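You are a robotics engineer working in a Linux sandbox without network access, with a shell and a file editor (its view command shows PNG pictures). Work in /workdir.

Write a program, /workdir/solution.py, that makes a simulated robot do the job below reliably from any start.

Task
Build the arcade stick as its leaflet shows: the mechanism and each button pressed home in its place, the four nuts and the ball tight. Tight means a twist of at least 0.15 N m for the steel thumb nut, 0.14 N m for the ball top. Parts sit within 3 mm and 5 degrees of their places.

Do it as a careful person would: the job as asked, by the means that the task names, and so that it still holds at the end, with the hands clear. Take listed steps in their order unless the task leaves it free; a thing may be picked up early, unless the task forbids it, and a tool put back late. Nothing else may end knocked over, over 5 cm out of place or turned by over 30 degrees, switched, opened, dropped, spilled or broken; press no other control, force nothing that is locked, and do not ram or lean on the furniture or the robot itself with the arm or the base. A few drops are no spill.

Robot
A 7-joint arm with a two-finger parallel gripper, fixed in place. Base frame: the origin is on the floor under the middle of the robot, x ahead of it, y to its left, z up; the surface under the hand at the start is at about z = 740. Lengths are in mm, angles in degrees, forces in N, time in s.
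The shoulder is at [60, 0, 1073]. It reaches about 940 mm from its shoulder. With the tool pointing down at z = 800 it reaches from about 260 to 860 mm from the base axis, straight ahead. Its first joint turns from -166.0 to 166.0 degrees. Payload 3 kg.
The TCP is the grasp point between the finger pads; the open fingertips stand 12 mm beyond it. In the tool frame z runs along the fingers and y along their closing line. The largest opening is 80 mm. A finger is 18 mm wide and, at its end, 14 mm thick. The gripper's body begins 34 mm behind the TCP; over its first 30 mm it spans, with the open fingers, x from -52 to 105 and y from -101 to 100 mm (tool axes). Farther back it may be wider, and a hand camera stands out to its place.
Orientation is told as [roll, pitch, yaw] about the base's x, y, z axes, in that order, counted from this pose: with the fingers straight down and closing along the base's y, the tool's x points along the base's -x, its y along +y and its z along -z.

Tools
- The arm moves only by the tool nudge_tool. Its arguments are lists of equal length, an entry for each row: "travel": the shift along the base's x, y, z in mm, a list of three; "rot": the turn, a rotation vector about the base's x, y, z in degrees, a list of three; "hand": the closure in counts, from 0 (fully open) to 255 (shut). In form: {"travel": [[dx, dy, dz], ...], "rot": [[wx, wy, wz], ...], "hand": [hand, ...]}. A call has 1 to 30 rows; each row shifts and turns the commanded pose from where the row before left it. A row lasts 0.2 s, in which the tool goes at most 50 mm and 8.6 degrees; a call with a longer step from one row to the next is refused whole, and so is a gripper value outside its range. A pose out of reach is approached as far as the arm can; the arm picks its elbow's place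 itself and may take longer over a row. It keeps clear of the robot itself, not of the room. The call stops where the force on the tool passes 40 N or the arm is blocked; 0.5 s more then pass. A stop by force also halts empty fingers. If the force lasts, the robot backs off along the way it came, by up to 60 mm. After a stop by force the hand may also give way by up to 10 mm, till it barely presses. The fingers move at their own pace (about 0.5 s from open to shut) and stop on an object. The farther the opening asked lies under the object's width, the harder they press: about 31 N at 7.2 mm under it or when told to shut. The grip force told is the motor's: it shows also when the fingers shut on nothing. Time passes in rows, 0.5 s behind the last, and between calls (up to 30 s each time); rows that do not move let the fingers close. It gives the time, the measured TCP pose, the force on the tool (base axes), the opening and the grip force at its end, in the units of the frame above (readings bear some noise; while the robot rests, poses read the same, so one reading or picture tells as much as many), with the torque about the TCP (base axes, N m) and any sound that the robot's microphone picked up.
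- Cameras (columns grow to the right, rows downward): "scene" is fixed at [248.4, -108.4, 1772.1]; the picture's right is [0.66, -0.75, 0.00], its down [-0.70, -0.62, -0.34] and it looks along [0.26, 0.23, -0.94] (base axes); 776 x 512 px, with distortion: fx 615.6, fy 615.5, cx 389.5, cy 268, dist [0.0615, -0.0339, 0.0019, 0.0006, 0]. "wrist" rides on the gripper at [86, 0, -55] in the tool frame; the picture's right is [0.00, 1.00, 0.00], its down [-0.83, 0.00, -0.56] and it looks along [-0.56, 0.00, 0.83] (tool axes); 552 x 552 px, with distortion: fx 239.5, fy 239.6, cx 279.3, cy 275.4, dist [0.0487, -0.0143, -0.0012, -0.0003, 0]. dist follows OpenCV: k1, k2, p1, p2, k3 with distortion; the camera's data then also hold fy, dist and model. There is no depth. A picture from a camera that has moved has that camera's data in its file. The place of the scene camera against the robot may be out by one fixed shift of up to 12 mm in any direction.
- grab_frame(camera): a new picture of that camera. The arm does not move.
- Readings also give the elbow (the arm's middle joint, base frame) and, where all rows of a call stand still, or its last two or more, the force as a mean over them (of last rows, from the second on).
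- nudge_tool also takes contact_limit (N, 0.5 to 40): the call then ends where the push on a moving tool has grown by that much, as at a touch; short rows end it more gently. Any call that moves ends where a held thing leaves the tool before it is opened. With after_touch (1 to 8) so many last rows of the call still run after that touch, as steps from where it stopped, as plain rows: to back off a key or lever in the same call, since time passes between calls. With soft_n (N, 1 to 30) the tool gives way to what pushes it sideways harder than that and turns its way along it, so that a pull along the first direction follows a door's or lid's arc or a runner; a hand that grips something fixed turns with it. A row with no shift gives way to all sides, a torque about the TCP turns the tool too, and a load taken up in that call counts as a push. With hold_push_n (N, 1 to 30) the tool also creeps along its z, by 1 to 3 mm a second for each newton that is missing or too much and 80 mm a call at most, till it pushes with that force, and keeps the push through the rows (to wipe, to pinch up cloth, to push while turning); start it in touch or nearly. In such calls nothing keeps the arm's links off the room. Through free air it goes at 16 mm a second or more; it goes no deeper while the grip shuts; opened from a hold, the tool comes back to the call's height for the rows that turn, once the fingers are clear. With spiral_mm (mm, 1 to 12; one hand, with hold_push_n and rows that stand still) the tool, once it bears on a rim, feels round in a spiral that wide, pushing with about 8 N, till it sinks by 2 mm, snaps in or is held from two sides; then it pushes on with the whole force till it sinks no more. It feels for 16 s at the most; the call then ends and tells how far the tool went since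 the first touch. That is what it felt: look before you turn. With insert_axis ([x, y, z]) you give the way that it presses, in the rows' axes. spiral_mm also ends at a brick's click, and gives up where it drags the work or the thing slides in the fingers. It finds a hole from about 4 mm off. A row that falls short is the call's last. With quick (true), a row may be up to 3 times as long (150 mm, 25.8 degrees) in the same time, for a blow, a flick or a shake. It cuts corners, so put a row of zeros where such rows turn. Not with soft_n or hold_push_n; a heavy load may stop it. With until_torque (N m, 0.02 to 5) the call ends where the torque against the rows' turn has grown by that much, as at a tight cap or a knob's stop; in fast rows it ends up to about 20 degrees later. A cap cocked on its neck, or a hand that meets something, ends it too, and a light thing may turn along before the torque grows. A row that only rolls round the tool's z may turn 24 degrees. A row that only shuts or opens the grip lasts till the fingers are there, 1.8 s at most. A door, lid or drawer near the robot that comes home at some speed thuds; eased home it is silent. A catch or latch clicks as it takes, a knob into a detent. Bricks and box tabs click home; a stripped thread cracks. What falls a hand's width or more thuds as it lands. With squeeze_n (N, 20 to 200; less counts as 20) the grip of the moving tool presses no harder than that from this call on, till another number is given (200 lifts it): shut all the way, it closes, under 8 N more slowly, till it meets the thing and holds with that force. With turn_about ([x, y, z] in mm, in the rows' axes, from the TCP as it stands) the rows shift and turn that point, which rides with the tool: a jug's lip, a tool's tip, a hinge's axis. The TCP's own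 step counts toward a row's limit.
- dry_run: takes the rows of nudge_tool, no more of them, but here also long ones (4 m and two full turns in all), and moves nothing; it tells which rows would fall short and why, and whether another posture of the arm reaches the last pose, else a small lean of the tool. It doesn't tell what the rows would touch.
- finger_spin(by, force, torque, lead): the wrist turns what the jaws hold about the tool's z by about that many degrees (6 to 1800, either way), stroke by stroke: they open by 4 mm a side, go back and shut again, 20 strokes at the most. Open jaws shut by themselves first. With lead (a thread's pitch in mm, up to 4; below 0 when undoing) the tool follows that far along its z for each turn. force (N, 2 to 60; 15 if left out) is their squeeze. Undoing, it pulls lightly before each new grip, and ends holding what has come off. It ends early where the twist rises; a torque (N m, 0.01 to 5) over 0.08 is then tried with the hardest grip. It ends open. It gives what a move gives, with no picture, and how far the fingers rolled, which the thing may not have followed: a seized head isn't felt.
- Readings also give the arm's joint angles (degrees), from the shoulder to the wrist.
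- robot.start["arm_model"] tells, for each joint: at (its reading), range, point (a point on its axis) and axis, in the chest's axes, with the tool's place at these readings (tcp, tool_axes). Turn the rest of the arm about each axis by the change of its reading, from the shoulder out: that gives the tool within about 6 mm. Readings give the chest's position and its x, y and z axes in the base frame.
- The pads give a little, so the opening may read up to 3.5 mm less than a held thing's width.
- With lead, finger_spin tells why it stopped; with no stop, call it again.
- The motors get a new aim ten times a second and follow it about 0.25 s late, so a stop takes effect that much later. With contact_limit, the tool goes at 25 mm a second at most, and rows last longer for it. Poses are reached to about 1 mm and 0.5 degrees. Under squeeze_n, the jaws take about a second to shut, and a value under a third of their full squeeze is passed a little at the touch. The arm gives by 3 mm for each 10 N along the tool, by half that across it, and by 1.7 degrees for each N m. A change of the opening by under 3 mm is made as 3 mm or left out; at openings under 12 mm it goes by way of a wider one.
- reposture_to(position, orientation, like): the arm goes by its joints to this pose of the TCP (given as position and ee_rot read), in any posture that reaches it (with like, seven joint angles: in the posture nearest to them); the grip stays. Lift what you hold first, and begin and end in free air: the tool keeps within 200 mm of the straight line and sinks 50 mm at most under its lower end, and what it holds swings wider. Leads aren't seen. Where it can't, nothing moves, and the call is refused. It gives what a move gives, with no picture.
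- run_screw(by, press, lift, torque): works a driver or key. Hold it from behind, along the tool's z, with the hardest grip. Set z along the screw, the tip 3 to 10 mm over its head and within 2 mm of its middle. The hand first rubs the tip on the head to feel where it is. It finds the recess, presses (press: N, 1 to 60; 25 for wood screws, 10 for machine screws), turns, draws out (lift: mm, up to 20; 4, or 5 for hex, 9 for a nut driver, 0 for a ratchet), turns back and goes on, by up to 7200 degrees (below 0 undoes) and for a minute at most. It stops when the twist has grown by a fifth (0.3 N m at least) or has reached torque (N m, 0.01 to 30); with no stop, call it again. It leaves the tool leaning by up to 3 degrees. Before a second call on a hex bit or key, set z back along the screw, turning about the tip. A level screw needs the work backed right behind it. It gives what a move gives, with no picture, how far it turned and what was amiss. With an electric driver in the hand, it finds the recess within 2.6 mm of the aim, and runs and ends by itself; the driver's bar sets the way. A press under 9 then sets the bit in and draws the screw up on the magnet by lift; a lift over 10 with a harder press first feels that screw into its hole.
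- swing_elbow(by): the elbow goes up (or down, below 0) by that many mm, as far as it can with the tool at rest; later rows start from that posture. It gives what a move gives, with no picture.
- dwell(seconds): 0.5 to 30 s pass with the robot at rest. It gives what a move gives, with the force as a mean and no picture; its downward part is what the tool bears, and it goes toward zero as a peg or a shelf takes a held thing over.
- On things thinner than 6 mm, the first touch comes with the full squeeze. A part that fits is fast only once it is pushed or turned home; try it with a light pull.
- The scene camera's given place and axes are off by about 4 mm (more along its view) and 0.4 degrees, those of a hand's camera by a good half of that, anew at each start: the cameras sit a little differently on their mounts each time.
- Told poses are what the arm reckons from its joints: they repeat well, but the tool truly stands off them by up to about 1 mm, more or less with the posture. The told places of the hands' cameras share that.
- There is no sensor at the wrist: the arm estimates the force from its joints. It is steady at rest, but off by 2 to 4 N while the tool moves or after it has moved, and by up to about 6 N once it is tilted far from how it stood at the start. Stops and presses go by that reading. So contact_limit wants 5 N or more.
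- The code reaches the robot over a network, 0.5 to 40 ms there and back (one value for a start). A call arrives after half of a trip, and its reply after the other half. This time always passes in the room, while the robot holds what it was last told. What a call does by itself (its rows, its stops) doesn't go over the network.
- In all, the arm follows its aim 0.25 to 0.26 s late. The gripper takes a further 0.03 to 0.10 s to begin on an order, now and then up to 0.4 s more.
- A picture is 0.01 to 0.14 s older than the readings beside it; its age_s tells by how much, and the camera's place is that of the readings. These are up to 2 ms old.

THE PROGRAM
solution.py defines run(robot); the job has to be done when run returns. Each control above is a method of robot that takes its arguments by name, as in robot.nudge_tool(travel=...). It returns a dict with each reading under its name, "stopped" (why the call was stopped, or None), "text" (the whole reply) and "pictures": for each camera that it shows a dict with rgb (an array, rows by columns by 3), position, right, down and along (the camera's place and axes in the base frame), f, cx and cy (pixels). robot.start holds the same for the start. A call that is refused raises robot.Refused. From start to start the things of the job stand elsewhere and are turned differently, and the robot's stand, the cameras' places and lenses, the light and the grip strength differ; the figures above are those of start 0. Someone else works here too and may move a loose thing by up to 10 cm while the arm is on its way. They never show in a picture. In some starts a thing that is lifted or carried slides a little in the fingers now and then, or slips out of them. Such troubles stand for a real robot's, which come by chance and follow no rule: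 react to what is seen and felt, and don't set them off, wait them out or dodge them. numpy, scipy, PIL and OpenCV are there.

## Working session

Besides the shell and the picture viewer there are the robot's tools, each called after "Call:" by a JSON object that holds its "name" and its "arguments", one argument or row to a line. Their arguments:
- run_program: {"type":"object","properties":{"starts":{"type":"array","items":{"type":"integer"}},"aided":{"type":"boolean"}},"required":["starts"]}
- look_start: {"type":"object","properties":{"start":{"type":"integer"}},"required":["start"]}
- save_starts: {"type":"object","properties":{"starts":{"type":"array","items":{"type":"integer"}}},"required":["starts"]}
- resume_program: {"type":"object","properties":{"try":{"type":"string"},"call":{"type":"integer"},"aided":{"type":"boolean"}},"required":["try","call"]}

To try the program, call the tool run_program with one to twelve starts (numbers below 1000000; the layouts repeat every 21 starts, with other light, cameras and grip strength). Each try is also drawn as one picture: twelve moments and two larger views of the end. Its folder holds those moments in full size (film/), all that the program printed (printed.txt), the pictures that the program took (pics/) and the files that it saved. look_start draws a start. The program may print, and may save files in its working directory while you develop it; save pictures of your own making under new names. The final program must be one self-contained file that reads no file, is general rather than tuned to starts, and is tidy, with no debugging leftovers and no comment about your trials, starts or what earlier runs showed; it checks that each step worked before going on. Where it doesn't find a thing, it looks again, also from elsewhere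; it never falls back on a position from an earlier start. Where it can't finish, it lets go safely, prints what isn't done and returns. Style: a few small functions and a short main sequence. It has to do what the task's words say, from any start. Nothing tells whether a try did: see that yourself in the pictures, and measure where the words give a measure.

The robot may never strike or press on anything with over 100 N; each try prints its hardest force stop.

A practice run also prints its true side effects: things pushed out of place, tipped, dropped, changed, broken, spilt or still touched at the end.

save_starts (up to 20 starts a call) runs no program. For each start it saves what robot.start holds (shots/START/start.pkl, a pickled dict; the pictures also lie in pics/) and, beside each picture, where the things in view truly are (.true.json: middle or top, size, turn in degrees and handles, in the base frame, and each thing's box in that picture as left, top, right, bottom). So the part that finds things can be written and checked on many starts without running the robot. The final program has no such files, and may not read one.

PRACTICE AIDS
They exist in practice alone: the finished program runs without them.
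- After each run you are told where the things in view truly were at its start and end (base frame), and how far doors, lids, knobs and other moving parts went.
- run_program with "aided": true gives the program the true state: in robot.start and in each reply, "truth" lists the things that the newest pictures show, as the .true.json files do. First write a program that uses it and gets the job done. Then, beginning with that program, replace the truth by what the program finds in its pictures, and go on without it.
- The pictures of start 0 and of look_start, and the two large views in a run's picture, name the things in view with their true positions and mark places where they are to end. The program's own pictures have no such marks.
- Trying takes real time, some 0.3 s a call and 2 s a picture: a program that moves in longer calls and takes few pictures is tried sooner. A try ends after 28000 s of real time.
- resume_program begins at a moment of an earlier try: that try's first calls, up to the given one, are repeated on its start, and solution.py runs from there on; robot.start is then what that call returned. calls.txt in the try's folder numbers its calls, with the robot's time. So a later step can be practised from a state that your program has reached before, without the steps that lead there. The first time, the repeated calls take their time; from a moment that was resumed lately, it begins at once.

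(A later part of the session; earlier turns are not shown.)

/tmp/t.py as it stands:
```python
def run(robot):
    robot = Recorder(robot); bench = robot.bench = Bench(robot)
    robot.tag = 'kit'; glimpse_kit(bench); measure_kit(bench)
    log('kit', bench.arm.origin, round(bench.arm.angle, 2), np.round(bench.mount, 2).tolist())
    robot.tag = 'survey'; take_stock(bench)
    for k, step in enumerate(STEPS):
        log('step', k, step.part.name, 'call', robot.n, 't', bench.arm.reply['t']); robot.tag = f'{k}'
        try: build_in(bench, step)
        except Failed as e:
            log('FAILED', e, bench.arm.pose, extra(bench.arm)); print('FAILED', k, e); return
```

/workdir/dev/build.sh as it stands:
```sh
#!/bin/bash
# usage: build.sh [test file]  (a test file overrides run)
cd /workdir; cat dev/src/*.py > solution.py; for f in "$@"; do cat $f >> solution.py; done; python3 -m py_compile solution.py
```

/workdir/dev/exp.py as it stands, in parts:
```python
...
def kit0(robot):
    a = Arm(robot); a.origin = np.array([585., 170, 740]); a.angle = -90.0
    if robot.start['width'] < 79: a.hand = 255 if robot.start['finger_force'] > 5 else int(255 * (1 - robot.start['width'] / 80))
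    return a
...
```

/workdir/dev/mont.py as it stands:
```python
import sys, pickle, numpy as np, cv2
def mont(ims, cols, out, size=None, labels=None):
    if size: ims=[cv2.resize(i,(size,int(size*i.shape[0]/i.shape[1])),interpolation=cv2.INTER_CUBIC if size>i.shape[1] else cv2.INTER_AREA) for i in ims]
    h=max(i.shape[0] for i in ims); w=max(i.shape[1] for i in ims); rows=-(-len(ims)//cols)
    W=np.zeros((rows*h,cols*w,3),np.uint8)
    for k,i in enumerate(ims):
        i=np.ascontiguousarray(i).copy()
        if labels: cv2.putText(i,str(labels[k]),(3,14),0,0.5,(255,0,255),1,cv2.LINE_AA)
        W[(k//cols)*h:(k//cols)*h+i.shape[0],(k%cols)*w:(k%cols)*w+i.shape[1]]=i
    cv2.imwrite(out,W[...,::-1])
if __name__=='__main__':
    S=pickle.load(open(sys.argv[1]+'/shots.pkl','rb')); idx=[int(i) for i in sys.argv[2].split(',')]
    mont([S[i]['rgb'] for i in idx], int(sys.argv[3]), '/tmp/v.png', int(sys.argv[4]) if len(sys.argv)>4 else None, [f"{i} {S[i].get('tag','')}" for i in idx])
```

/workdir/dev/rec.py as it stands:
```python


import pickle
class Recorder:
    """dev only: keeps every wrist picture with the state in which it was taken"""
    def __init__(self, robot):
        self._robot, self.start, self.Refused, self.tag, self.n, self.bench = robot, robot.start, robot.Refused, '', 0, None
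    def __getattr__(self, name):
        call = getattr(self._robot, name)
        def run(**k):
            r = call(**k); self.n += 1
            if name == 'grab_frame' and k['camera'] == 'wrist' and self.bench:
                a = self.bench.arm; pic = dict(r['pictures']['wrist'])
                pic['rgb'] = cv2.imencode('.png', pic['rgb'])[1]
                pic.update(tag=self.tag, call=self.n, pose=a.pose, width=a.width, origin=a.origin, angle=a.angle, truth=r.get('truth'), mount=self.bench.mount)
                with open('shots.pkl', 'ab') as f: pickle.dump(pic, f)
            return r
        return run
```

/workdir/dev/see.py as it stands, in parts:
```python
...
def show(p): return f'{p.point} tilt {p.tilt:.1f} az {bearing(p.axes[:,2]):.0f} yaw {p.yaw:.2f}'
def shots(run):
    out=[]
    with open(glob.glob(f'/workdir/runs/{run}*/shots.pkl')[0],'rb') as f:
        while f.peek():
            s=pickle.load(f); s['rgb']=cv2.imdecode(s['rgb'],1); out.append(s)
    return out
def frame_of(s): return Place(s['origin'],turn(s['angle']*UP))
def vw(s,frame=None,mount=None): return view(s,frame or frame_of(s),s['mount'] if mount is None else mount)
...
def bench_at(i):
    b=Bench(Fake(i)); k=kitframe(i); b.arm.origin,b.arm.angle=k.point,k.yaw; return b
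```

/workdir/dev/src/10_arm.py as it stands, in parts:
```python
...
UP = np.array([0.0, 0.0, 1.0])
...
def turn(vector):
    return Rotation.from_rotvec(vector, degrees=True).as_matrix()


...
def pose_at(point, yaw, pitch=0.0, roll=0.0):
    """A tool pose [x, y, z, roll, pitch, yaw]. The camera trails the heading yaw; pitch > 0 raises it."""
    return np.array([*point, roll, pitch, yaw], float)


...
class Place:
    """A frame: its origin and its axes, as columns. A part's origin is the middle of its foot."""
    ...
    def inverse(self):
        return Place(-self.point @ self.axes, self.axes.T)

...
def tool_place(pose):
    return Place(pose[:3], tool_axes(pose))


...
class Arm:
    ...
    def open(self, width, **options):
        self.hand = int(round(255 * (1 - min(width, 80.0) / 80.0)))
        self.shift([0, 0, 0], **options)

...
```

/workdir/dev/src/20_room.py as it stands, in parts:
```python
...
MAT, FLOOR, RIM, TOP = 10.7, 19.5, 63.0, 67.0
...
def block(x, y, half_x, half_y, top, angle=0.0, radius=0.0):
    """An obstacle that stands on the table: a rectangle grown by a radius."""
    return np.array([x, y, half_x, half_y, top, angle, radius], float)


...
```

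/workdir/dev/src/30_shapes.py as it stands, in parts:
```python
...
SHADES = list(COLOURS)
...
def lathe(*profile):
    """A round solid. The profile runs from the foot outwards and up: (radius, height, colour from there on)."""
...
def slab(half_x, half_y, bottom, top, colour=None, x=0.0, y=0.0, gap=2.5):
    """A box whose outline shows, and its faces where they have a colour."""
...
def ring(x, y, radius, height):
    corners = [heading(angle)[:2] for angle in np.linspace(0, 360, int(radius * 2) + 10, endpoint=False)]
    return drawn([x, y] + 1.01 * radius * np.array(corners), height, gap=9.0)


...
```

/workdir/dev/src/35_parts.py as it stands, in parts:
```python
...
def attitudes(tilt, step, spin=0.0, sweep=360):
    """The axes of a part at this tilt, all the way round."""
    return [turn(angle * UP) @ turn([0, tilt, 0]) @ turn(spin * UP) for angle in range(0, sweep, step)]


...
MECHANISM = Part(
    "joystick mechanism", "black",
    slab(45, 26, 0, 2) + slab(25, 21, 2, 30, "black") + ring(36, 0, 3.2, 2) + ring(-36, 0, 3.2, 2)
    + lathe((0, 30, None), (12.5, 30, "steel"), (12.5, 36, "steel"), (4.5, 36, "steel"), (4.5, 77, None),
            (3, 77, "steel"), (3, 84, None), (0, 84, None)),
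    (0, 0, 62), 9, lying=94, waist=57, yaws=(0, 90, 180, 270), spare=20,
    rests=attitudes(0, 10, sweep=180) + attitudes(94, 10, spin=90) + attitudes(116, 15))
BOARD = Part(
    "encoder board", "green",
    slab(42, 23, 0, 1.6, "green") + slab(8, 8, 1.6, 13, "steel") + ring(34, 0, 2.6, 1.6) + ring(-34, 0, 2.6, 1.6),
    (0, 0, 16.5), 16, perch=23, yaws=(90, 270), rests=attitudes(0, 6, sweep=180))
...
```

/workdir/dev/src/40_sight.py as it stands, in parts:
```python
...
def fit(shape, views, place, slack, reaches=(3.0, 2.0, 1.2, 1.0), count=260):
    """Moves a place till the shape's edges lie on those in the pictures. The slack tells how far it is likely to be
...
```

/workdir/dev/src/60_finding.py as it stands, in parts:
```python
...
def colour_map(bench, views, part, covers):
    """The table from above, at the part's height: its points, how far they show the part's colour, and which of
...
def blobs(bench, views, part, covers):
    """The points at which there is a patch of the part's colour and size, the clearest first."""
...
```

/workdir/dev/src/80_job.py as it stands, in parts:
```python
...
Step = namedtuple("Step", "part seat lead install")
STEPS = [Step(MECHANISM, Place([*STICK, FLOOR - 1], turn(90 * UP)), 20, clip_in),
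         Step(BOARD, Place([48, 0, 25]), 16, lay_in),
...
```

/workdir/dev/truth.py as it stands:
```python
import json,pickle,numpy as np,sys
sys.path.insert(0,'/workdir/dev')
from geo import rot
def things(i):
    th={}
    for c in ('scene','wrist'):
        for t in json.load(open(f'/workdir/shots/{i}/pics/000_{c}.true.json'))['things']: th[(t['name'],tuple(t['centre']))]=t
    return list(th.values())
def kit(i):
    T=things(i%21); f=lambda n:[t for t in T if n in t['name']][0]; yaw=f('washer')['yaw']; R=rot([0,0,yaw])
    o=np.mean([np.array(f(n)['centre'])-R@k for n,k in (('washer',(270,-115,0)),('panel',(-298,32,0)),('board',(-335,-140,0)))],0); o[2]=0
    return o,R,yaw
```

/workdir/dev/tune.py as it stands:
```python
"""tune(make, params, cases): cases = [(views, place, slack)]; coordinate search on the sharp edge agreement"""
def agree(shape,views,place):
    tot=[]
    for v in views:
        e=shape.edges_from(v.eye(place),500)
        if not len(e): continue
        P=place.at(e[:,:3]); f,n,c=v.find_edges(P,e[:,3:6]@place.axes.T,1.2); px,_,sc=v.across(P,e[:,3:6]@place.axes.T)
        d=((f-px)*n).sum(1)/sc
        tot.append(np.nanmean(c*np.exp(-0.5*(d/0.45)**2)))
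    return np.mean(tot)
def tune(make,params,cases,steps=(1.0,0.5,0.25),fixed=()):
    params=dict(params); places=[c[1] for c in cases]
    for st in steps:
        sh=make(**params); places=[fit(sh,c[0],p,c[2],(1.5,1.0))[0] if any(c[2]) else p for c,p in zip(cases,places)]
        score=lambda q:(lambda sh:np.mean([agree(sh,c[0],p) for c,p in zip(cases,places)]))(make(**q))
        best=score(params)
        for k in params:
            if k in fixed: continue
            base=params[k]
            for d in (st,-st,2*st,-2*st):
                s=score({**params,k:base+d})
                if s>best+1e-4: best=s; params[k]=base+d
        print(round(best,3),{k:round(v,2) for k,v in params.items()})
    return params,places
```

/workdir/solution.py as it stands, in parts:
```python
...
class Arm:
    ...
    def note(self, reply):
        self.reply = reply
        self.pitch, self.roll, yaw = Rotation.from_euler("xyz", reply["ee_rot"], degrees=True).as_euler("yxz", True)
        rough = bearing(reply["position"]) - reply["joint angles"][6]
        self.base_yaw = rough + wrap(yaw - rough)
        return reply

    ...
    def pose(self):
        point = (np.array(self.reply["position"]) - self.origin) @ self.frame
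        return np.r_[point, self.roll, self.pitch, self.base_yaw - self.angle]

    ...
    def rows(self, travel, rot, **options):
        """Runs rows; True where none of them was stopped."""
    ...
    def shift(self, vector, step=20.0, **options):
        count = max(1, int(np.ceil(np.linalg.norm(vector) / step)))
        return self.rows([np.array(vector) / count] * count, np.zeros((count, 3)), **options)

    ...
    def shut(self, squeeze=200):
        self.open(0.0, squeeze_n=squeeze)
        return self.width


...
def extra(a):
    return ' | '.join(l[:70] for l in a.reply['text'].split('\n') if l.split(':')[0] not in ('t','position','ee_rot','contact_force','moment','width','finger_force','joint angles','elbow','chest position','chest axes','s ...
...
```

View /tmp/v.png

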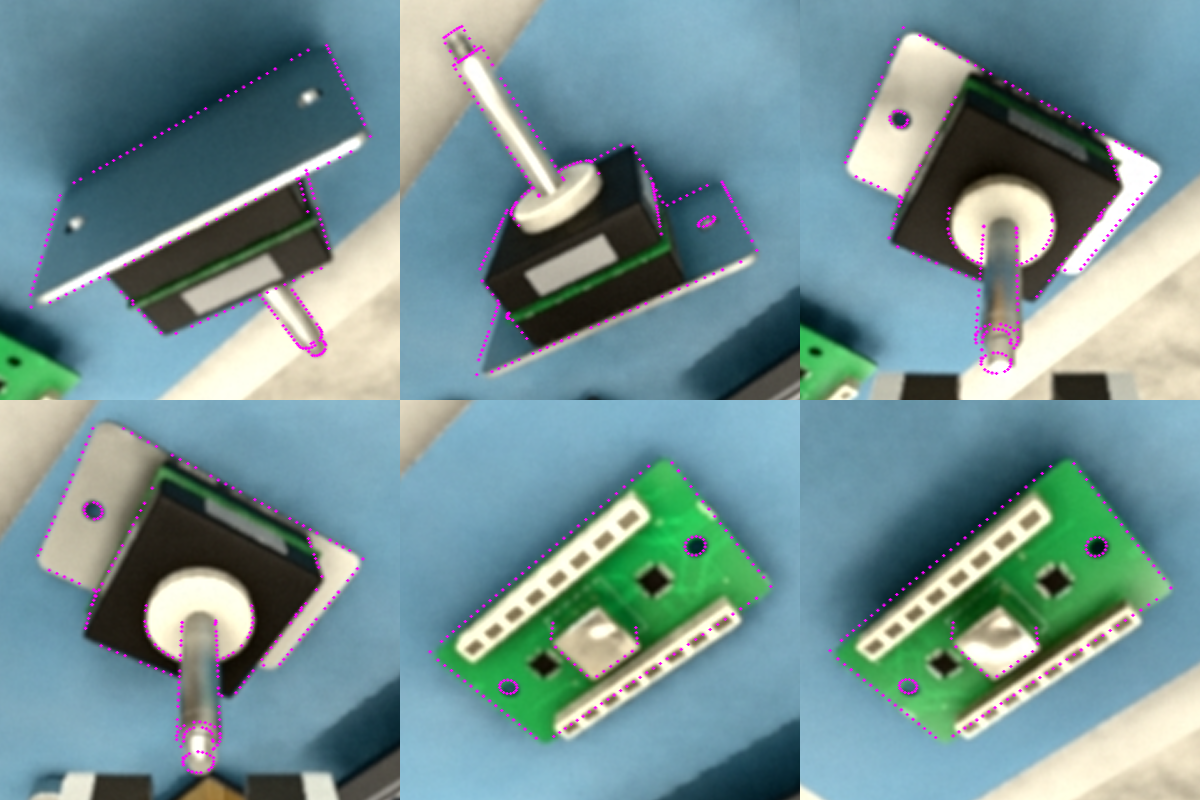

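```bash
cd /workdir && cat > /tmp/b.py <<'E'
exec(open('/workdir/dev/see.py').read()); exec(open('/workdir/dev/tune.py').read())
S=shots('019_start0'); V={i:vw(S[i]) for i in range(12,36)}
def mk(px,py,pt,cx,cy,ct,sx,sy,so,st,hr):
    return (slab(px, py, 0, pt, "green") + slab(cx, cy, pt, ct, "steel") + slab(sx,sy,pt,st,"white",y=so)+ slab(sx,sy,pt,st,"white",y=-so)+ ring(34, 0, hr, pt) + ring(-34, 0, hr, pt))
P=dict(px=42,py=23,pt=1.6,cx=8,cy=8,ct=13,sx=30,sy=3,so=18,st=8.6,hr=2.6)
cases=[([V[26],V[27]],Place([-335,-140,23],turn(-.4*UP)),(2,2,0,0,0,2)),([V[29],V[30]],Place([48,0,25]),(2,2,1,0,0,2))]
S2=shots('017_start19'); cases.append(([vw(S2[22]),vw(S2[23])],Place([-335.9,-137,23]),(2,2,1,0,0,2)))
P,pl=tune(mk,P,cases,(1,.5,.5,.25))
for p in pl: print(show(p))
sh=mk(**P)
v=vw(S[28],frame_of(S[28])@tool_place(S[28]['pose']))
h=tool_place(pose_at([-335,-140.1,39.7],-90.4)).inverse()@pl[0]
n,m,_=fit(sh,[v],h,(1.5,.5,.7,.7,2,2)); print(m,n.point-h.point,np.degrees(Rotation.from_matrix(n.axes@h.axes.T).as_rotvec()))
E
python3 /tmp/b.py
```

```text
0.594 {'px': 42, 'py': 23, 'pt': 1.6, 'cx': 7, 'cy': 9, 'ct': 13, 'sx': 31, 'sy': 2, 'so': 19, 'st': 7.6, 'hr': 2.6}
0.594 {'px': 42, 'py': 23, 'pt': 1.6, 'cx': 7, 'cy': 9, 'ct': 13, 'sx': 31, 'sy': 2, 'so': 19, 'st': 7.6, 'hr': 2.6}
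0.597 {'px': 42, 'py': 23, 'pt': 1.6, 'cx': 7, 'cy': 8.5, 'ct': 13.5, 'sx': 31, 'sy': 2, 'so': 19, 'st': 7.6, 'hr': 2.6}
0.605 {'px': 42, 'py': 22.75, 'pt': 1.6, 'cx': 7, 'cy': 8.25, 'ct': 13.5, 'sx': 31.25, 'sy': 2.25, 'so': 19, 'st': 7.35, 'hr': 2.6}
[-334.96 -140.01   23.  ] tilt 0.0 az 0 yaw -0.20
[48.4  -0.11 25.43] tilt 0.0 az 0 yaw -0.37
[-335.72 -137.33   24.07] tilt 0.0 az 0 yaw 0.02
0.6736065739387658 [-1.92  0.01 -0.97] [-0.63  0.42  0.54]
```

```bash
cd /workdir && python3 - <<'E'
p='dev/src/35_parts.py'; s=open(p).read()
a=s.index('    slab(45, 26, 0, 2)'); b=s.index('    (0, 0, 62)')
s=s[:a]+'''    slab(45, 25.7, 0, 2.4) + slab(24.5, 24.3, 2.4, 30, "black") + ring(36, 0, 2.8, 2.4) + ring(-36, 0, 2.8, 2.4)
    + lathe((0, 30, None), (14.5, 30, "steel"), (14.5, 35, "steel"), (4.5, 35, "steel"), (4.5, 77, None),
            (3, 77, "steel"), (3, 84, None), (0, 84, None)),
'''+s[b:]
s=s.replace('''slab(42, 23, 0, 1.6, "green") + slab(8, 8, 1.6, 13, "steel") + ring(34, 0, 2.6, 1.6) + ring(-34, 0, 2.6, 1.6),''','''slab(42, 23, 0, 1.6, "green") + slab(7.3, 8, 1.6, 13, "steel") + ring(34, 0, 2.6, 1.6) + ring(-34, 0, 2.6, 1.6)
    + slab(31, 2.3, 1.6, 7.5, "steel", y=19) + slab(31, 2.3, 1.6, 7.5, "steel", y=-19),''')
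s=s.replace("lying=94,","lying=95,").replace("attitudes(94,","attitudes(95,")
open(p,'w').write(s)
p='dev/src/80_job.py'; s=open(p).read()
s=s.replace("FLOOR - 1]","FLOOR - 0.8]")
open(p,'w').write(s)
E
dev/build.sh dev/rec.py /tmp/t.py
```

```text
(no output)
```

Call:
{"name": "run_program", "arguments": {
  "starts": [0],
  "aided": true
}}

```text
start 0: the program ran to its end; ended at 2540 s after 1199 calls; force stops 0; side effects: as panel is still touched; as washer is still touched; picture: runs/020_start0/film.png
truly, at the start (base frame, mm): encoder board middle [445.0, 505.0, 769.0], turned -90.0 degrees; control panel middle [617.0, 468.0, 777.0], turned -90.0 degrees; shaft sleeve middle [378.0, 1.0, 760.0], turned 4.0 degrees; dust washer middle [470.0, -100.0, 764.0], turned -90.0 degrees; joystick mechanism middle [452.0, 335.0, 775.0], turned -67.0 degrees; ball top middle [471.0, -247.0, 767.0], turned -75.0 degrees; steel thumb nut middle [461.0, 246.0, 756.0], turned -177.0 degrees; steel thumb nut middle [463.0, 186.0, 756.0], turned 15.0 degrees; steel thumb nut middle [467.0, 115.0, 756.0], turned -125.0 degrees; steel thumb nut middle [450.0, 62.0, 756.0], turned -146.0 degrees; arcade button middle [517.0, -187.0, 768.0], turned -49.0 degrees; arcade button middle [693.0, -57.0, 768.0], turned 8.0 degrees; arcade button middle [643.0, -218.0, 770.0], turned -90.0 degrees; arcade button middle [577.0, -90.0, 770.0], turned -90.0 degrees; arcade button middle [643.0, -90.0, 770.0], turned -90.0 degrees; arcade button middle [394.0, -201.0, 768.0], turned -140.0 degrees
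truly, at the end (base frame, mm): control panel middle [585.0, 171.0, 805.0], turned -90.0 degrees; shaft sleeve middle [584.0, 241.0, 817.0], turned 10.0 degrees; dust washer middle [585.0, 241.0, 813.0], turned -46.0 degrees; joystick mechanism middle [583.0, 241.0, 803.0], turned -90.0 degrees; ball top middle [471.0, -247.0, 767.0], turned -75.0 degrees; steel thumb nut middle [514.0, 55.0, 812.0], turned 176.0 degrees; steel thumb nut middle [515.0, 287.0, 812.0], turned -138.0 degrees; steel thumb nut middle [657.0, 286.0, 812.0], turned 73.0 degrees; steel thumb nut middle [656.0, 54.0, 812.0], turned -160.0 degrees; arcade button middle [595.0, 165.0, 799.0], turned -17.0 degrees; arcade button middle [559.0, 89.0, 799.0], turned 82.0 degrees; arcade button middle [599.0, 89.0, 799.0], turned -58.0 degrees; arcade button middle [555.0, 165.0, 799.0], turned -60.0 degrees; arcade button middle [563.0, 127.0, 799.0], turned -60.0 degrees; arcade button middle [603.0, 127.0, 799.0], turned 86.0 degrees; start button middle [643.0, 170.0, 799.0], turned -45.0 degrees
FAILED 16 the dust washer did not go into its seat
```

```bash
cd /workdir; cut -c1-190 runs/020_start0/log.txt
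```

```text
kit [585.2 170.  740. ] -90.05 [1.11, 1.27, 0.28, 0.25, 0.0, -0.0]
stock 18 missing []
step 0 joystick mechanism call 74 t 88.1
  examine joystick mechanism 0.75 2 [-203.2 -148.8   37.7] T95.4 az23 yaw113.0 [ 0.7  0.4 -0.7]
  take joystick mechanism [-203.4 -148.8   37.5] T95.0 az23 yaw112.8 [-151.1 -126.8   32.5    0.    12.    22.8]
   set down 95 [-210.5 -189.    32.6    0.    12.   255. ]
   held joystick mechanism 0.81 [ 0.8  0.2 -1.7] [ 0.1 -0.5 -0.3]
   touch -0.5
  examine joystick mechanism 0.71 2 [-196.1 -134.3   38.2] T96.0 az-104 yaw-14.5 [0.5 0.6 0.8]
  take joystick mechanism [-196.2 -134.3   37.5] T95.0 az-105 yaw-14.9 [-210.8 -189.2   32.5   -0.    52.  -104.9]
   set down 0 [-200.2 -150.1   68.     0.   -43.1  195. ]
   held joystick mechanism 0.79 [ 1.   0.6 -1.3] [ 0.4 -0.4  0.5]
   touch 0.5
  examine joystick mechanism 0.89 2 [-199.3 -149.9   11.1] T0.1 az2 yaw105.4 [ 0.8  0.2 -0.2]
  take joystick mechanism [-199.3 -149.9   10.7] T0.0 az2 yaw105.3 [-199.3 -149.9   72.7   -0.    -0.  -164.7]
   held joystick mechanism 0.79 [ 0.1  0.1 -1. ] [-0.1 -0.5  0.2]
   lowered 1.0 [0.2 0.4] stopped in row 19: the force on the tool changed by as much as was ask
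   push [-70.4  -3.9  80.6] [-8.1, -2.9, 19.3] heard: snap
  check 0.75 [ 0.2 -0.   0.7] 0.3 -0.1
step 1 encoder board call 209 t 299.6
  examine encoder board 0.84 2 [-334.7 -139.6   23.9] T0.8 az84 yaw179.7 [0.2 1.8 0.4]
  take encoder board [-334.7 -139.3   23. ] T0.0 az85 yaw-179.9 [-334.7 -139.3   39.5   -0.    -0.   -89.9]
   held encoder board 0.7 [-2.2 -0.2 -0.9] [-0.1  0.6  0.3]
   lowered -1.2 [-0.2 -0.7] stopped in row 16: the force on the tool changed by as much as was ask
  check 0.68 [0.1 0.7 0.6] 0.1 -0.1
step 2 control panel call 267 t 371.2
  examine control panel 0.83 2 [-297.9   31.9   35.5] T0.2 az82 yaw0.0 [-0.1 -0.1  0.6]
  take control panel [-297.9   31.9   35. ] T0.0 az82 yaw0.0 [-291.9  -35.8   41.     0.    -0.  -180. ]
   held control panel 0.76 [ 0.3  0.  -0.9] [ 0.   0.1 -0.1]
   lowered -0.1 [-0. -0.] stopped in row 14: the force on the tool changed by as much as was ask
  check 0.79 [-0.2  0.3  0.5] 0.1 0.0
step 3 thumb nut call 332 t 452.3
  examine thumb nut 1.01 2 [ -15.8 -122.1   11.3] T0.6 az-119 yaw0.0 [-0.2  0.   0.4]
  take thumb nut [ -15.8 -122.2   10.7] T0.0 az61 yaw0.0 [ -15.8 -122.2   25.7    0.     0.    90. ]
   held thumb nut 0.94 [-0.7  0.2 -0.2] [-0.1 -0.6 -0. ]
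   lowered 5.6
   spin [-116.   -71.1   84.6] fingers rolled: 1100.0 | strokes: 7
   spin [-116.3  -70.7   82.7] fingers rolled: 1080.0 | strokes: 7
   spin [-114.7  -71.5   82.7] fingers rolled: 890.0 | strokes: 6
   spin [-115.5  -71.7   83. ] fingers rolled: 900.0 | strokes: 6
   spin [-115.3  -72.    82.6] fingers rolled: 900.0 | strokes: 6
   spin [-116.3  -71.7   81.6] fingers rolled: 900.0 | strokes: 6
  check 0.98 [ 0.5 -1.2  0.4] 0.9 -0.0
step 4 thumb nut call 384 t 897.9
  examine thumb nut 1.0 2 [ -75.5 -124.    11.2] T0.8 az-120 yaw-0.0 [0.1 0.  0. ]
  take thumb nut [ -75.6 -124.1   10.7] T0.0 az60 yaw0.0 [ -75.6 -124.1   25.7   -0.    -0.   -90. ]
   held thumb nut 0.96 [-1.   0.2 -0.4] [ 0.  -1.2 -0. ]
   lowered 5.0
   spin [115.5 -71.8  85.2] fingers rolled: 1080.0 | strokes: 7
   spin [115.3 -71.9  82.9] fingers rolled: 1006.0 | strokes: 8 | stopped: it turns too hard, or the strokes slip, at about 0.23 N m
  check 0.96 [ 0.2 -0.7  0.5] 0.5 -0.0
step 5 thumb nut call 441 t 1102.7
  examine thumb nut 1.0 2 [ 108.3 -134.5   11. ] T0.3 az-80 yaw0.0 [-0.2  0.5  0.2]
  take thumb nut [ 108.3 -134.6   10.7] T0.0 az-80 yaw0.0 [ 108.3 -134.6   25.7   -0.     0.   -90. ]
   held thumb nut 0.92 [-1.   0.1 -0.4] [-0.  -0.2 -0. ]
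   lowered 5.4
   spin [115.9  70.4  84.4] fingers rolled: 1070.0 | strokes: 7
   spin [116.3  70.1  81. ] fingers rolled: 1063.0 | strokes: 8
   spin [115.9  70.3  81.7] fingers rolled: 468.0 | strokes: 7 | stopped: the twist at the wrist rose to the torque asked for
  check 0.97 [ 0.2 -0.5  0.5] 0.8 -0.0
step 6 thumb nut call 501 t 1365.4
  examine thumb nut 1.01 2 [  55.2 -117.9   11.3] T0.7 az-98 yaw0.0 [-0.2  0.1  0.5]
  take thumb nut [  55.2 -118.    10.7] T0.0 az-98 yaw0.0 [  55.2 -118.    25.7   -0.    -0.    90. ]
   held thumb nut 0.97 [-0.8  0.2 -0.8] [ 0.2 -2.4  0. ]
   lowered 4.3
   spin [-115.8   71.1   84.3] fingers rolled: 1080.0 | strokes: 7
   spin [-115.5   70.9   82.3] fingers rolled: 1080.0 | strokes: 7
   spin [-115.5   71.    81.8] fingers rolled: 900.0 | strokes: 6
   spin [-116.2   71.    81.4] fingers rolled: 900.0 | strokes: 6
   spin [-115.8   70.7   81.4] fingers rolled: 211.0 | strokes: 4 | stopped: the twist at the wrist rose to the torque asked for
  check 0.98 [0.2 0.2 0.6] 0.7 -0.0
step 7 green button call 555 t 1713.2
  examine green button 0.75 2 [260.4  -7.4  13. ] T0.5 az-87 yaw-0.1 [ 0.2 -0.4  1.3]
  take green button [260.3  -7.8  13. ] T0.0 az93 yaw-0.1 [260.3  -7.8  47.    0.    0.  120. ]
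   held green button 0.76 [-1.5 -0.2 -0.5] [-0.3  6.5  0.4]
   SLID
   lowered 1.2
   push [  6.5 -29.8  88. ] [-7.5, -4.0, 22.6] heard: snap
  check 0.76 [-0.4 -0.3 -0.6] 0.3 0.0
step 8 red button call 607 t 1779.3
  examine red button 0.77 2 [261.4  59.5  13.2] T2.3 az-134 yaw0.1 [0.4 0.3 1.1]
  take red button [260.6  58.5  13. ] T0.0 az-134 yaw0.1 [260.6  58.5  47.   -0.   -0.  120. ]
   held red button 0.79 [-1.7  0.3 -0.6] [-0.   2.7  0. ]
   lowered -0.4
   push [ 43.5 -21.8  88.3] [-6.1, -3.4, 21.5] heard: snap
  check 0.72 [-0.2 -0.2 -0.9] 0.3 -0.0
step 9 yellow button call 662 t 1846.4
  examine yellow button 0.86 2 [227.5 108.3  11.2] T0.4 az163 yaw-0.2 [0.1 0.1 0.1]
  take yellow button [227.5 108.3  10.7] T0.0 az163 yaw-0.3 [227.5 108.3  44.7  -0.    0.   75. ]
   held yellow button 0.89 [-1.2  0.2 -0.3] [0.  3.2 0.1]
   lowered -0.3
   push [ 82.4 -25.4  88.4] [-6.7, -1.8, 21.4] heard: snap
  check 0.73 [ 0.1 -0.  -1. ] 0.6 -0.0
step 10 red button call 713 t 1913.2
  examine red button 0.83 2 [357.6 -67.6  11.5] T0.2 az138 yaw0.2 [ 0.1 -0.2  1.5]
  take red button [357.5 -67.6  10.7] T0.0 az138 yaw0.3 [357.5 -67.6  44.7  -0.    0.  120. ]
   held red button 0.75 [-2.   0.2 -0.5] [-0.3  6.   0.1]
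   SLID
   lowered -0.5
   push [ 5.7 10.3 88.2] [-7.6, -2.0, 21.5] heard: snap
  check 0.73 [-0.1  0.3 -1. ] 0.4 0.0
step 11 yellow button call 767 t 1982.0
  examine yellow button 0.22 2 [ 377.4 -181.4   27.1] T84.5 az-117 yaw-117.8 [ -4.9 -12.   -6.2]
stock 7 missing []
  examine yellow button 0.87 2 [ 341.2 -121.8   25.1] T83.1 az-75 yaw-75.8 [0.3 0.3 0.5]
  take yellow button [ 340.8 -121.8   24.2] T84.0 az-74 yaw-75.1 [ 347.6 -145.7   27.6    0.   -32.   105.7]
   set down 0 [ 340.5 -170.8   35.8    0.    52.   300. ]
   held yellow button 0.85 [-1.8  0.4 -0.6] [-0.   2.9 -0.1]
   touch 0.1
  examine yellow button 0.86 2 [ 340.  -170.2   11.6] T0.3 az-176 yaw-0.1 [-0.1  0.   0.8]
  take yellow button [ 339.9 -170.2   10.7] T0.0 az-176 yaw-0.0 [ 339.9 -170.2   44.7   -0.     0.   120. ]
   held yellow button 0.84 [-3.1  0.1 -0.5] [-0.2  6.7  0.2]
   SLID
   lowered -0.5
   push [44.  17.9 88.3] [-7.7, -2.9, 21.9] heard: snap
  check 0.74 [ 0.   0.2 -0.7] 0.6 -0.0
step 12 blue button call 911 t 2172.8
  examine blue button 0.77 2 [388.3  58.4  13.5] T0.6 az-37 yaw0.1 [-0.2 -0.4  2. ]
  take blue button [388.5  58.2  13. ] T0.0 az143 yaw0.1 [388.5  58.2  47.   -0.    0.  120. ]
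   held blue button 0.73 [-1.6  0.3 -0.8] [ 0.   2.7 -0.1]
   lowered -0.4
   push [82.1 14.1 88.4] [-8.3, -1.7, 23.6] heard: snap
  check 0.67 [-0.2  0.1 -0.9] 0.4 0.0
step 13 white button call 965 t 2239.2
  examine white button 0.86 2 [324.5  58.6  13.9] T0.4 az164 yaw0.2 [0.2 0.2 1.1]
  take white button [324.3  58.6  13. ] T0.0 az164 yaw0.3 [324.3  58.6  47.   -0.    0.  120. ]
   held white button 0.8 [ 1.   0.3 -0.9] [ 0.1 -3.8 -0. ]
   lowered -0.2
   push [ 0.  58.6 88.3] [-8.1, -3.7, 22.2] heard: snap
  check 0.75 [ 0.5  0.4 -0.3] 2.2 -0.0
step 14 white button call 1034 t 2317.0
  examine white button 0.88 2 [388.4  -7.5  13.4] T0.6 az157 yaw0.1 [-0.6  0.6  0.5]
  take white button [388.1  -7.4  13. ] T0.0 az-22 yaw0.1 [388.1  -7.4  47.    0.   -0.  120. ]
   held white button 0.79 [-2.3 -0.1 -0.2] [-0.1  7.4  0. ]
   SLID
   lowered -0.9
   push [37.1 58.  88.1] [-7.5, -2.7, 20.8] heard: snap
  check 0.75 [ 0.3 -0.2 -0.5] 2.0 0.0
step 15 shaft sleeve call 1103 t 2395.9
  examine shaft sleeve 0.97 2 [ 170.2 -206.5   -0.2] T1.2 az-132 yaw-0.3 [0.4 0.1 1. ]
  take shaft sleeve [ 169.7 -206.9    0. ] T0.0 az48 yaw-0.2 [ 169.7 -206.9   38.     0.     0.   135. ]
   held shaft sleeve 0.95 [-1.7 -0.1  0.1] [ 0.1 -0.4  0.1]
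   lowered 0.0 [-0.2  0.2] stopped in row 19: the force on the tool changed by as much as was ask
  check 0.65 [ 0.3 -0.2  1.5] 0.9 -0.1
step 16 dust washer call 1160 t 2468.5
  examine dust washer 0.99 2 [ 270.6 -114.6   23.4] T0.1 az-7 yaw-0.0 [0.4 0.5 0.4]
  take dust washer [ 270.6 -114.6   23. ] T0.0 az-7 yaw-0.0 [ 270.6 -114.6   32.     0.    -0.   120. ]
   held dust washer 0.84 [-1.5  0.3 -1. ] [ 0.9 -1.   0.1]
   lowered 3.6 [0.  0.7] stopped in row 7: the force on the tool changed by as much as was aske
   push [-70.9  -2.5  79.5] [0.2, -1.0, 3.1] the tool went since the first touch: [0.8, 0.0, 0.0] | stopped in row 8: it sank and bears again, or is held from two sides; 
   lowered 3.4 [-0.5  1.6] stopped in row 3: the force on the tool changed by as much as was aske
   push [-71.5   0.2  79.4] [0.2, 2.7, 8.3] the tool went since the first touch: [2.3, 0.6, 0.0] | heard: pop
   lowered 3.3 [-0.7  3.8] stopped in row 3: the force on the tool changed by as much as was aske
FAILED the dust washer did not go into its seat [-71.2  -0.1  79.4   0.    0.  165. ] stopped in row 3: the force on the tool changed by as much as was aske
```

```bash
cd /workdir
grep -n finger_spin runs/020_start0/calls.txt | head -8 | cut -c1-200; ls -la --time-style=full-iso runs/020_start0 | cut -c30-; ls -la --time-style=full-iso solution.py
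cat > /tmp/e.py <<'E'
def run(robot):
    a = kit0(robot); Z = np.zeros(3)
    def spin(**k):
        a.note(robot.finger_spin(**k)); print('spin', k, a.reply['t'], a.pose[:3], a.reply['moment'], extra(a))
    def twist(sq, deg=4, n=4, step=1):
        a.shut(sq); a.shift(Z); m0 = a.reply['moment'][2]; out = []
        for i in range(n):
            a.rows(np.zeros((deg // step, 3)), [[0, 0, -step]] * (deg // step)); out.append(round(a.reply['moment'][2] - m0, 3))
        print('twist', sq, a.reply['finger_force'], m0, out); a.open(30); a.rows(np.zeros((2, 3)), [[0, 0, deg * n / 2]] * 2)
    twist(200)
    spin(by=1800, force=15, torque=0.2, lead=1.0)
    twist(200)
    spin(by=1800, force=15, torque=0.2, lead=1.0)
    twist(20); twist(200); twist(200, 8, 6, 2)
    spin(by=150, force=60, torque=0.2)
    spin(by=150, force=60, torque=0.18)
    spin(by=150, force=60, torque=0.3)
    twist(200)
E
dev/build.sh dev/exp.py /tmp/e.py
```

```text
365:365 552.9 s finger_spin
366:366 623.0 s finger_spin
367:367 685.9 s finger_spin
368:368 748.3 s finger_spin
369:369 813.1 s finger_spin
370:370 880.0 s finger_spin
428:428 1010.9 s finger_spin
429:429 1088.4 s finger_spin

 4096 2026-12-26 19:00:14.465259490 +0000 .
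 4096 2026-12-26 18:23:18.377153547 +0000 ..
28533 1970-01-01 00:00:00.000000000 +0000 calls.txt
 4096 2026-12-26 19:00:14.385259486 +0000 film
62259 1970-01-01 00:00:00.000000000 +0000 film.png
 9759 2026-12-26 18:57:54.383082718 +0000 log.txt
12288 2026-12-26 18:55:48.951328840 +0000 pics
   51 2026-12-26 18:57:54.383082718 +0000 printed.txt
40280 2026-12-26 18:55:48.969246797 +0000 shots.pkl
64706 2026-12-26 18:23:18.384188693 +0000 solution.py
-rw-r--r-- 1 agent agent 64706 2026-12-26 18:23:06.204081483 +0000 solution.py
```

Call:
{"name": "resume_program", "arguments": {
  "try": "020_start0",
  "call": 365
}}

```text
start 0: the program ran to its end; ended at 768 s after 55 calls; force stops 0; side effects: none; picture: runs/021_start0/film.png
truly, at the start (base frame, mm): encoder board middle [445.0, 505.0, 769.0], turned -90.0 degrees; control panel middle [617.0, 468.0, 777.0], turned -90.0 degrees; shaft sleeve middle [378.0, 1.0, 760.0], turned 4.0 degrees; dust washer middle [470.0, -100.0, 764.0], turned -90.0 degrees; joystick mechanism middle [452.0, 335.0, 775.0], turned -67.0 degrees; ball top middle [471.0, -247.0, 767.0], turned -75.0 degrees; steel thumb nut middle [461.0, 246.0, 756.0], turned -177.0 degrees; steel thumb nut middle [463.0, 186.0, 756.0], turned 15.0 degrees; steel thumb nut middle [467.0, 115.0, 756.0], turned -125.0 degrees; steel thumb nut middle [450.0, 62.0, 756.0], turned -146.0 degrees; arcade button middle [517.0, -187.0, 768.0], turned -49.0 degrees; arcade button middle [693.0, -57.0, 768.0], turned 8.0 degrees; arcade button middle [643.0, -218.0, 770.0], turned -90.0 degrees; arcade button middle [577.0, -90.0, 770.0], turned -90.0 degrees; arcade button middle [643.0, -90.0, 770.0], turned -90.0 degrees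; arcade button middle [394.0, -201.0, 768.0], turned -140.0 degrees
truly, at the end (base frame, mm): encoder board middle [585.0, 122.0, 770.0], turned 90.0 degrees; control panel middle [585.0, 170.0, 805.0], turned -90.0 degrees; shaft sleeve middle [378.0, 1.0, 760.0], turned 4.0 degrees; dust washer middle [470.0, -100.0, 764.0], turned -90.0 degrees; joystick mechanism middle [581.0, 240.0, 801.0], turned -90.0 degrees; ball top middle [471.0, -247.0, 767.0], turned -75.0 degrees; steel thumb nut middle [461.0, 246.0, 756.0], turned -177.0 degrees; steel thumb nut middle [514.0, 286.0, 812.0], turned -141.0 degrees; steel thumb nut middle [467.0, 115.0, 756.0], turned -125.0 degrees; steel thumb nut middle [450.0, 62.0, 756.0], turned -146.0 degrees; arcade button middle [517.0, -187.0, 768.0], turned -49.0 degrees; arcade button middle [693.0, -57.0, 768.0], turned 8.0 degrees; arcade button middle [643.0, -218.0, 770.0], turned -90.0 degrees; arcade button middle [577.0, -90.0, 770.0], turned -90.0 degrees; arcade button middle [643.0, -90.0, 770.0], turned -90.0 degrees; arcade button middle [394.0, -201.0, 768.0], turned -140.0 degrees
twist 200 30.7 -0.04 [-0.07, -0.01, 0.05, -0.04]
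spin {'by': 1800, 'force': 15, 'torque': 0.2, 'lead': 1.0} 630.9 [-117.   -70.1   82.9] [0.1, 0.07, -0.14] fingers rolled: 1080.0 | strokes: 7
twist 200 30.8 -0.08 [0.2, 0.16, 0.14, 0.18]
spin {'by': 1800, 'force': 15, 'torque': 0.2, 'lead': 1.0} 684.6 [-115.9  -71.8   85.1] [0.04, -0.08, 0.03] fingers rolled: 412.0 | strokes: 5 | stopped: the twist at the wrist rose to the torque asked for
twist 20 17.7 0.05 [0.08, -0.01, 0.08, -0.02]
twist 200 30.8 -0.14 [0.11, 0.32, 0.13, 0.14]
twist 200 31.3 -0.18 [0.23, 0.37, 0.28, 0.25, 0.13, 0.26]
spin {'by': 150, 'force': 60, 'torque': 0.2} 725.3 [-116.   -71.9   84.9] [0.01, 0.0, -0.04] fingers rolled: 2.0 | strokes: 2 | stopped: the twist at the wrist rose to the torque asked for
spin {'by': 150, 'force': 60, 'torque': 0.18} 741.2 [-116.1  -71.5   84.6] [-0.05, 0.04, -0.08] fingers rolled: 59.0 | strokes: 2 | stopped: the twist at the wrist rose to the torque asked for
spin {'by': 150, 'force': 60, 'torque': 0.3} 759.3 [-116.2  -71.4   84.8] [0.11, 0.08, -0.08] fingers rolled: 150.0 | strokes: 3
twist 200 31.1 -0.07 [0.14, 0.2, 0.14, 0.24]
```

```bash
cd /workdir; ls -la --time-style=full-iso solution.py; ls runs | tail -1; awk '{print $4}' runs/020_start0/calls.txt | sort | uniq -c
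```

```text
-rw-r--r-- 1 agent agent 65520 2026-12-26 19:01:24.817950460 +0000 solution.py
021_start0
     16 finger_spin
    113 grab_frame
    991 nudge_tool
     79 reposture_to
```

```bash
cd /workdir
cat > /tmp/b.py <<'E'
exec(open('/workdir/dev/see.py').read())
log=print; ims=[]
r='017_start19'; S=shots(r); b=bench_at(19)
views=[vw(s) for s in S if s['tag']=='survey']; cov=[block(0, 0, 130, 85, RIM),block(-298,32,136,93,39)]
P,sh,kn=colour_map(b,views,MECHANISM,cov)
im=(np.stack([sh,sh,1-kn],-1)[::-1]*255).astype(np.uint8).copy()
for k,q in enumerate(list(blobs(b,views,MECHANISM,cov))[:8]): cv2.putText(im,str(k),(int((q[0]+540)/3)-4,int((330-q[1])/3)+4),0,.4,(255,0,0)); print(q)
ims=[cv2.resize(im,(552*2,int(552*2*im.shape[0]/im.shape[1])))]
v=views[0]; two=np.hstack([v.rgb,np.uint8(255*np.stack([v.shades[...,SHADES.index(c)] for c in ('black','steel','mat')],-1))])
cv2.imwrite('/tmp/v.png',np.vstack([ims[0],two])[...,::-1])
E
python3 /tmp/b.py
```

```text
[111. 180.  30.]
[ 330. -228.   30.]
[ 117. -228.   30.]
[ 228. -228.   30.]
[381.  111.   40.7]
[  -3. -228.   30.]
[-153.  -111.    40.7]
[-183.   -78.    40.7]
```

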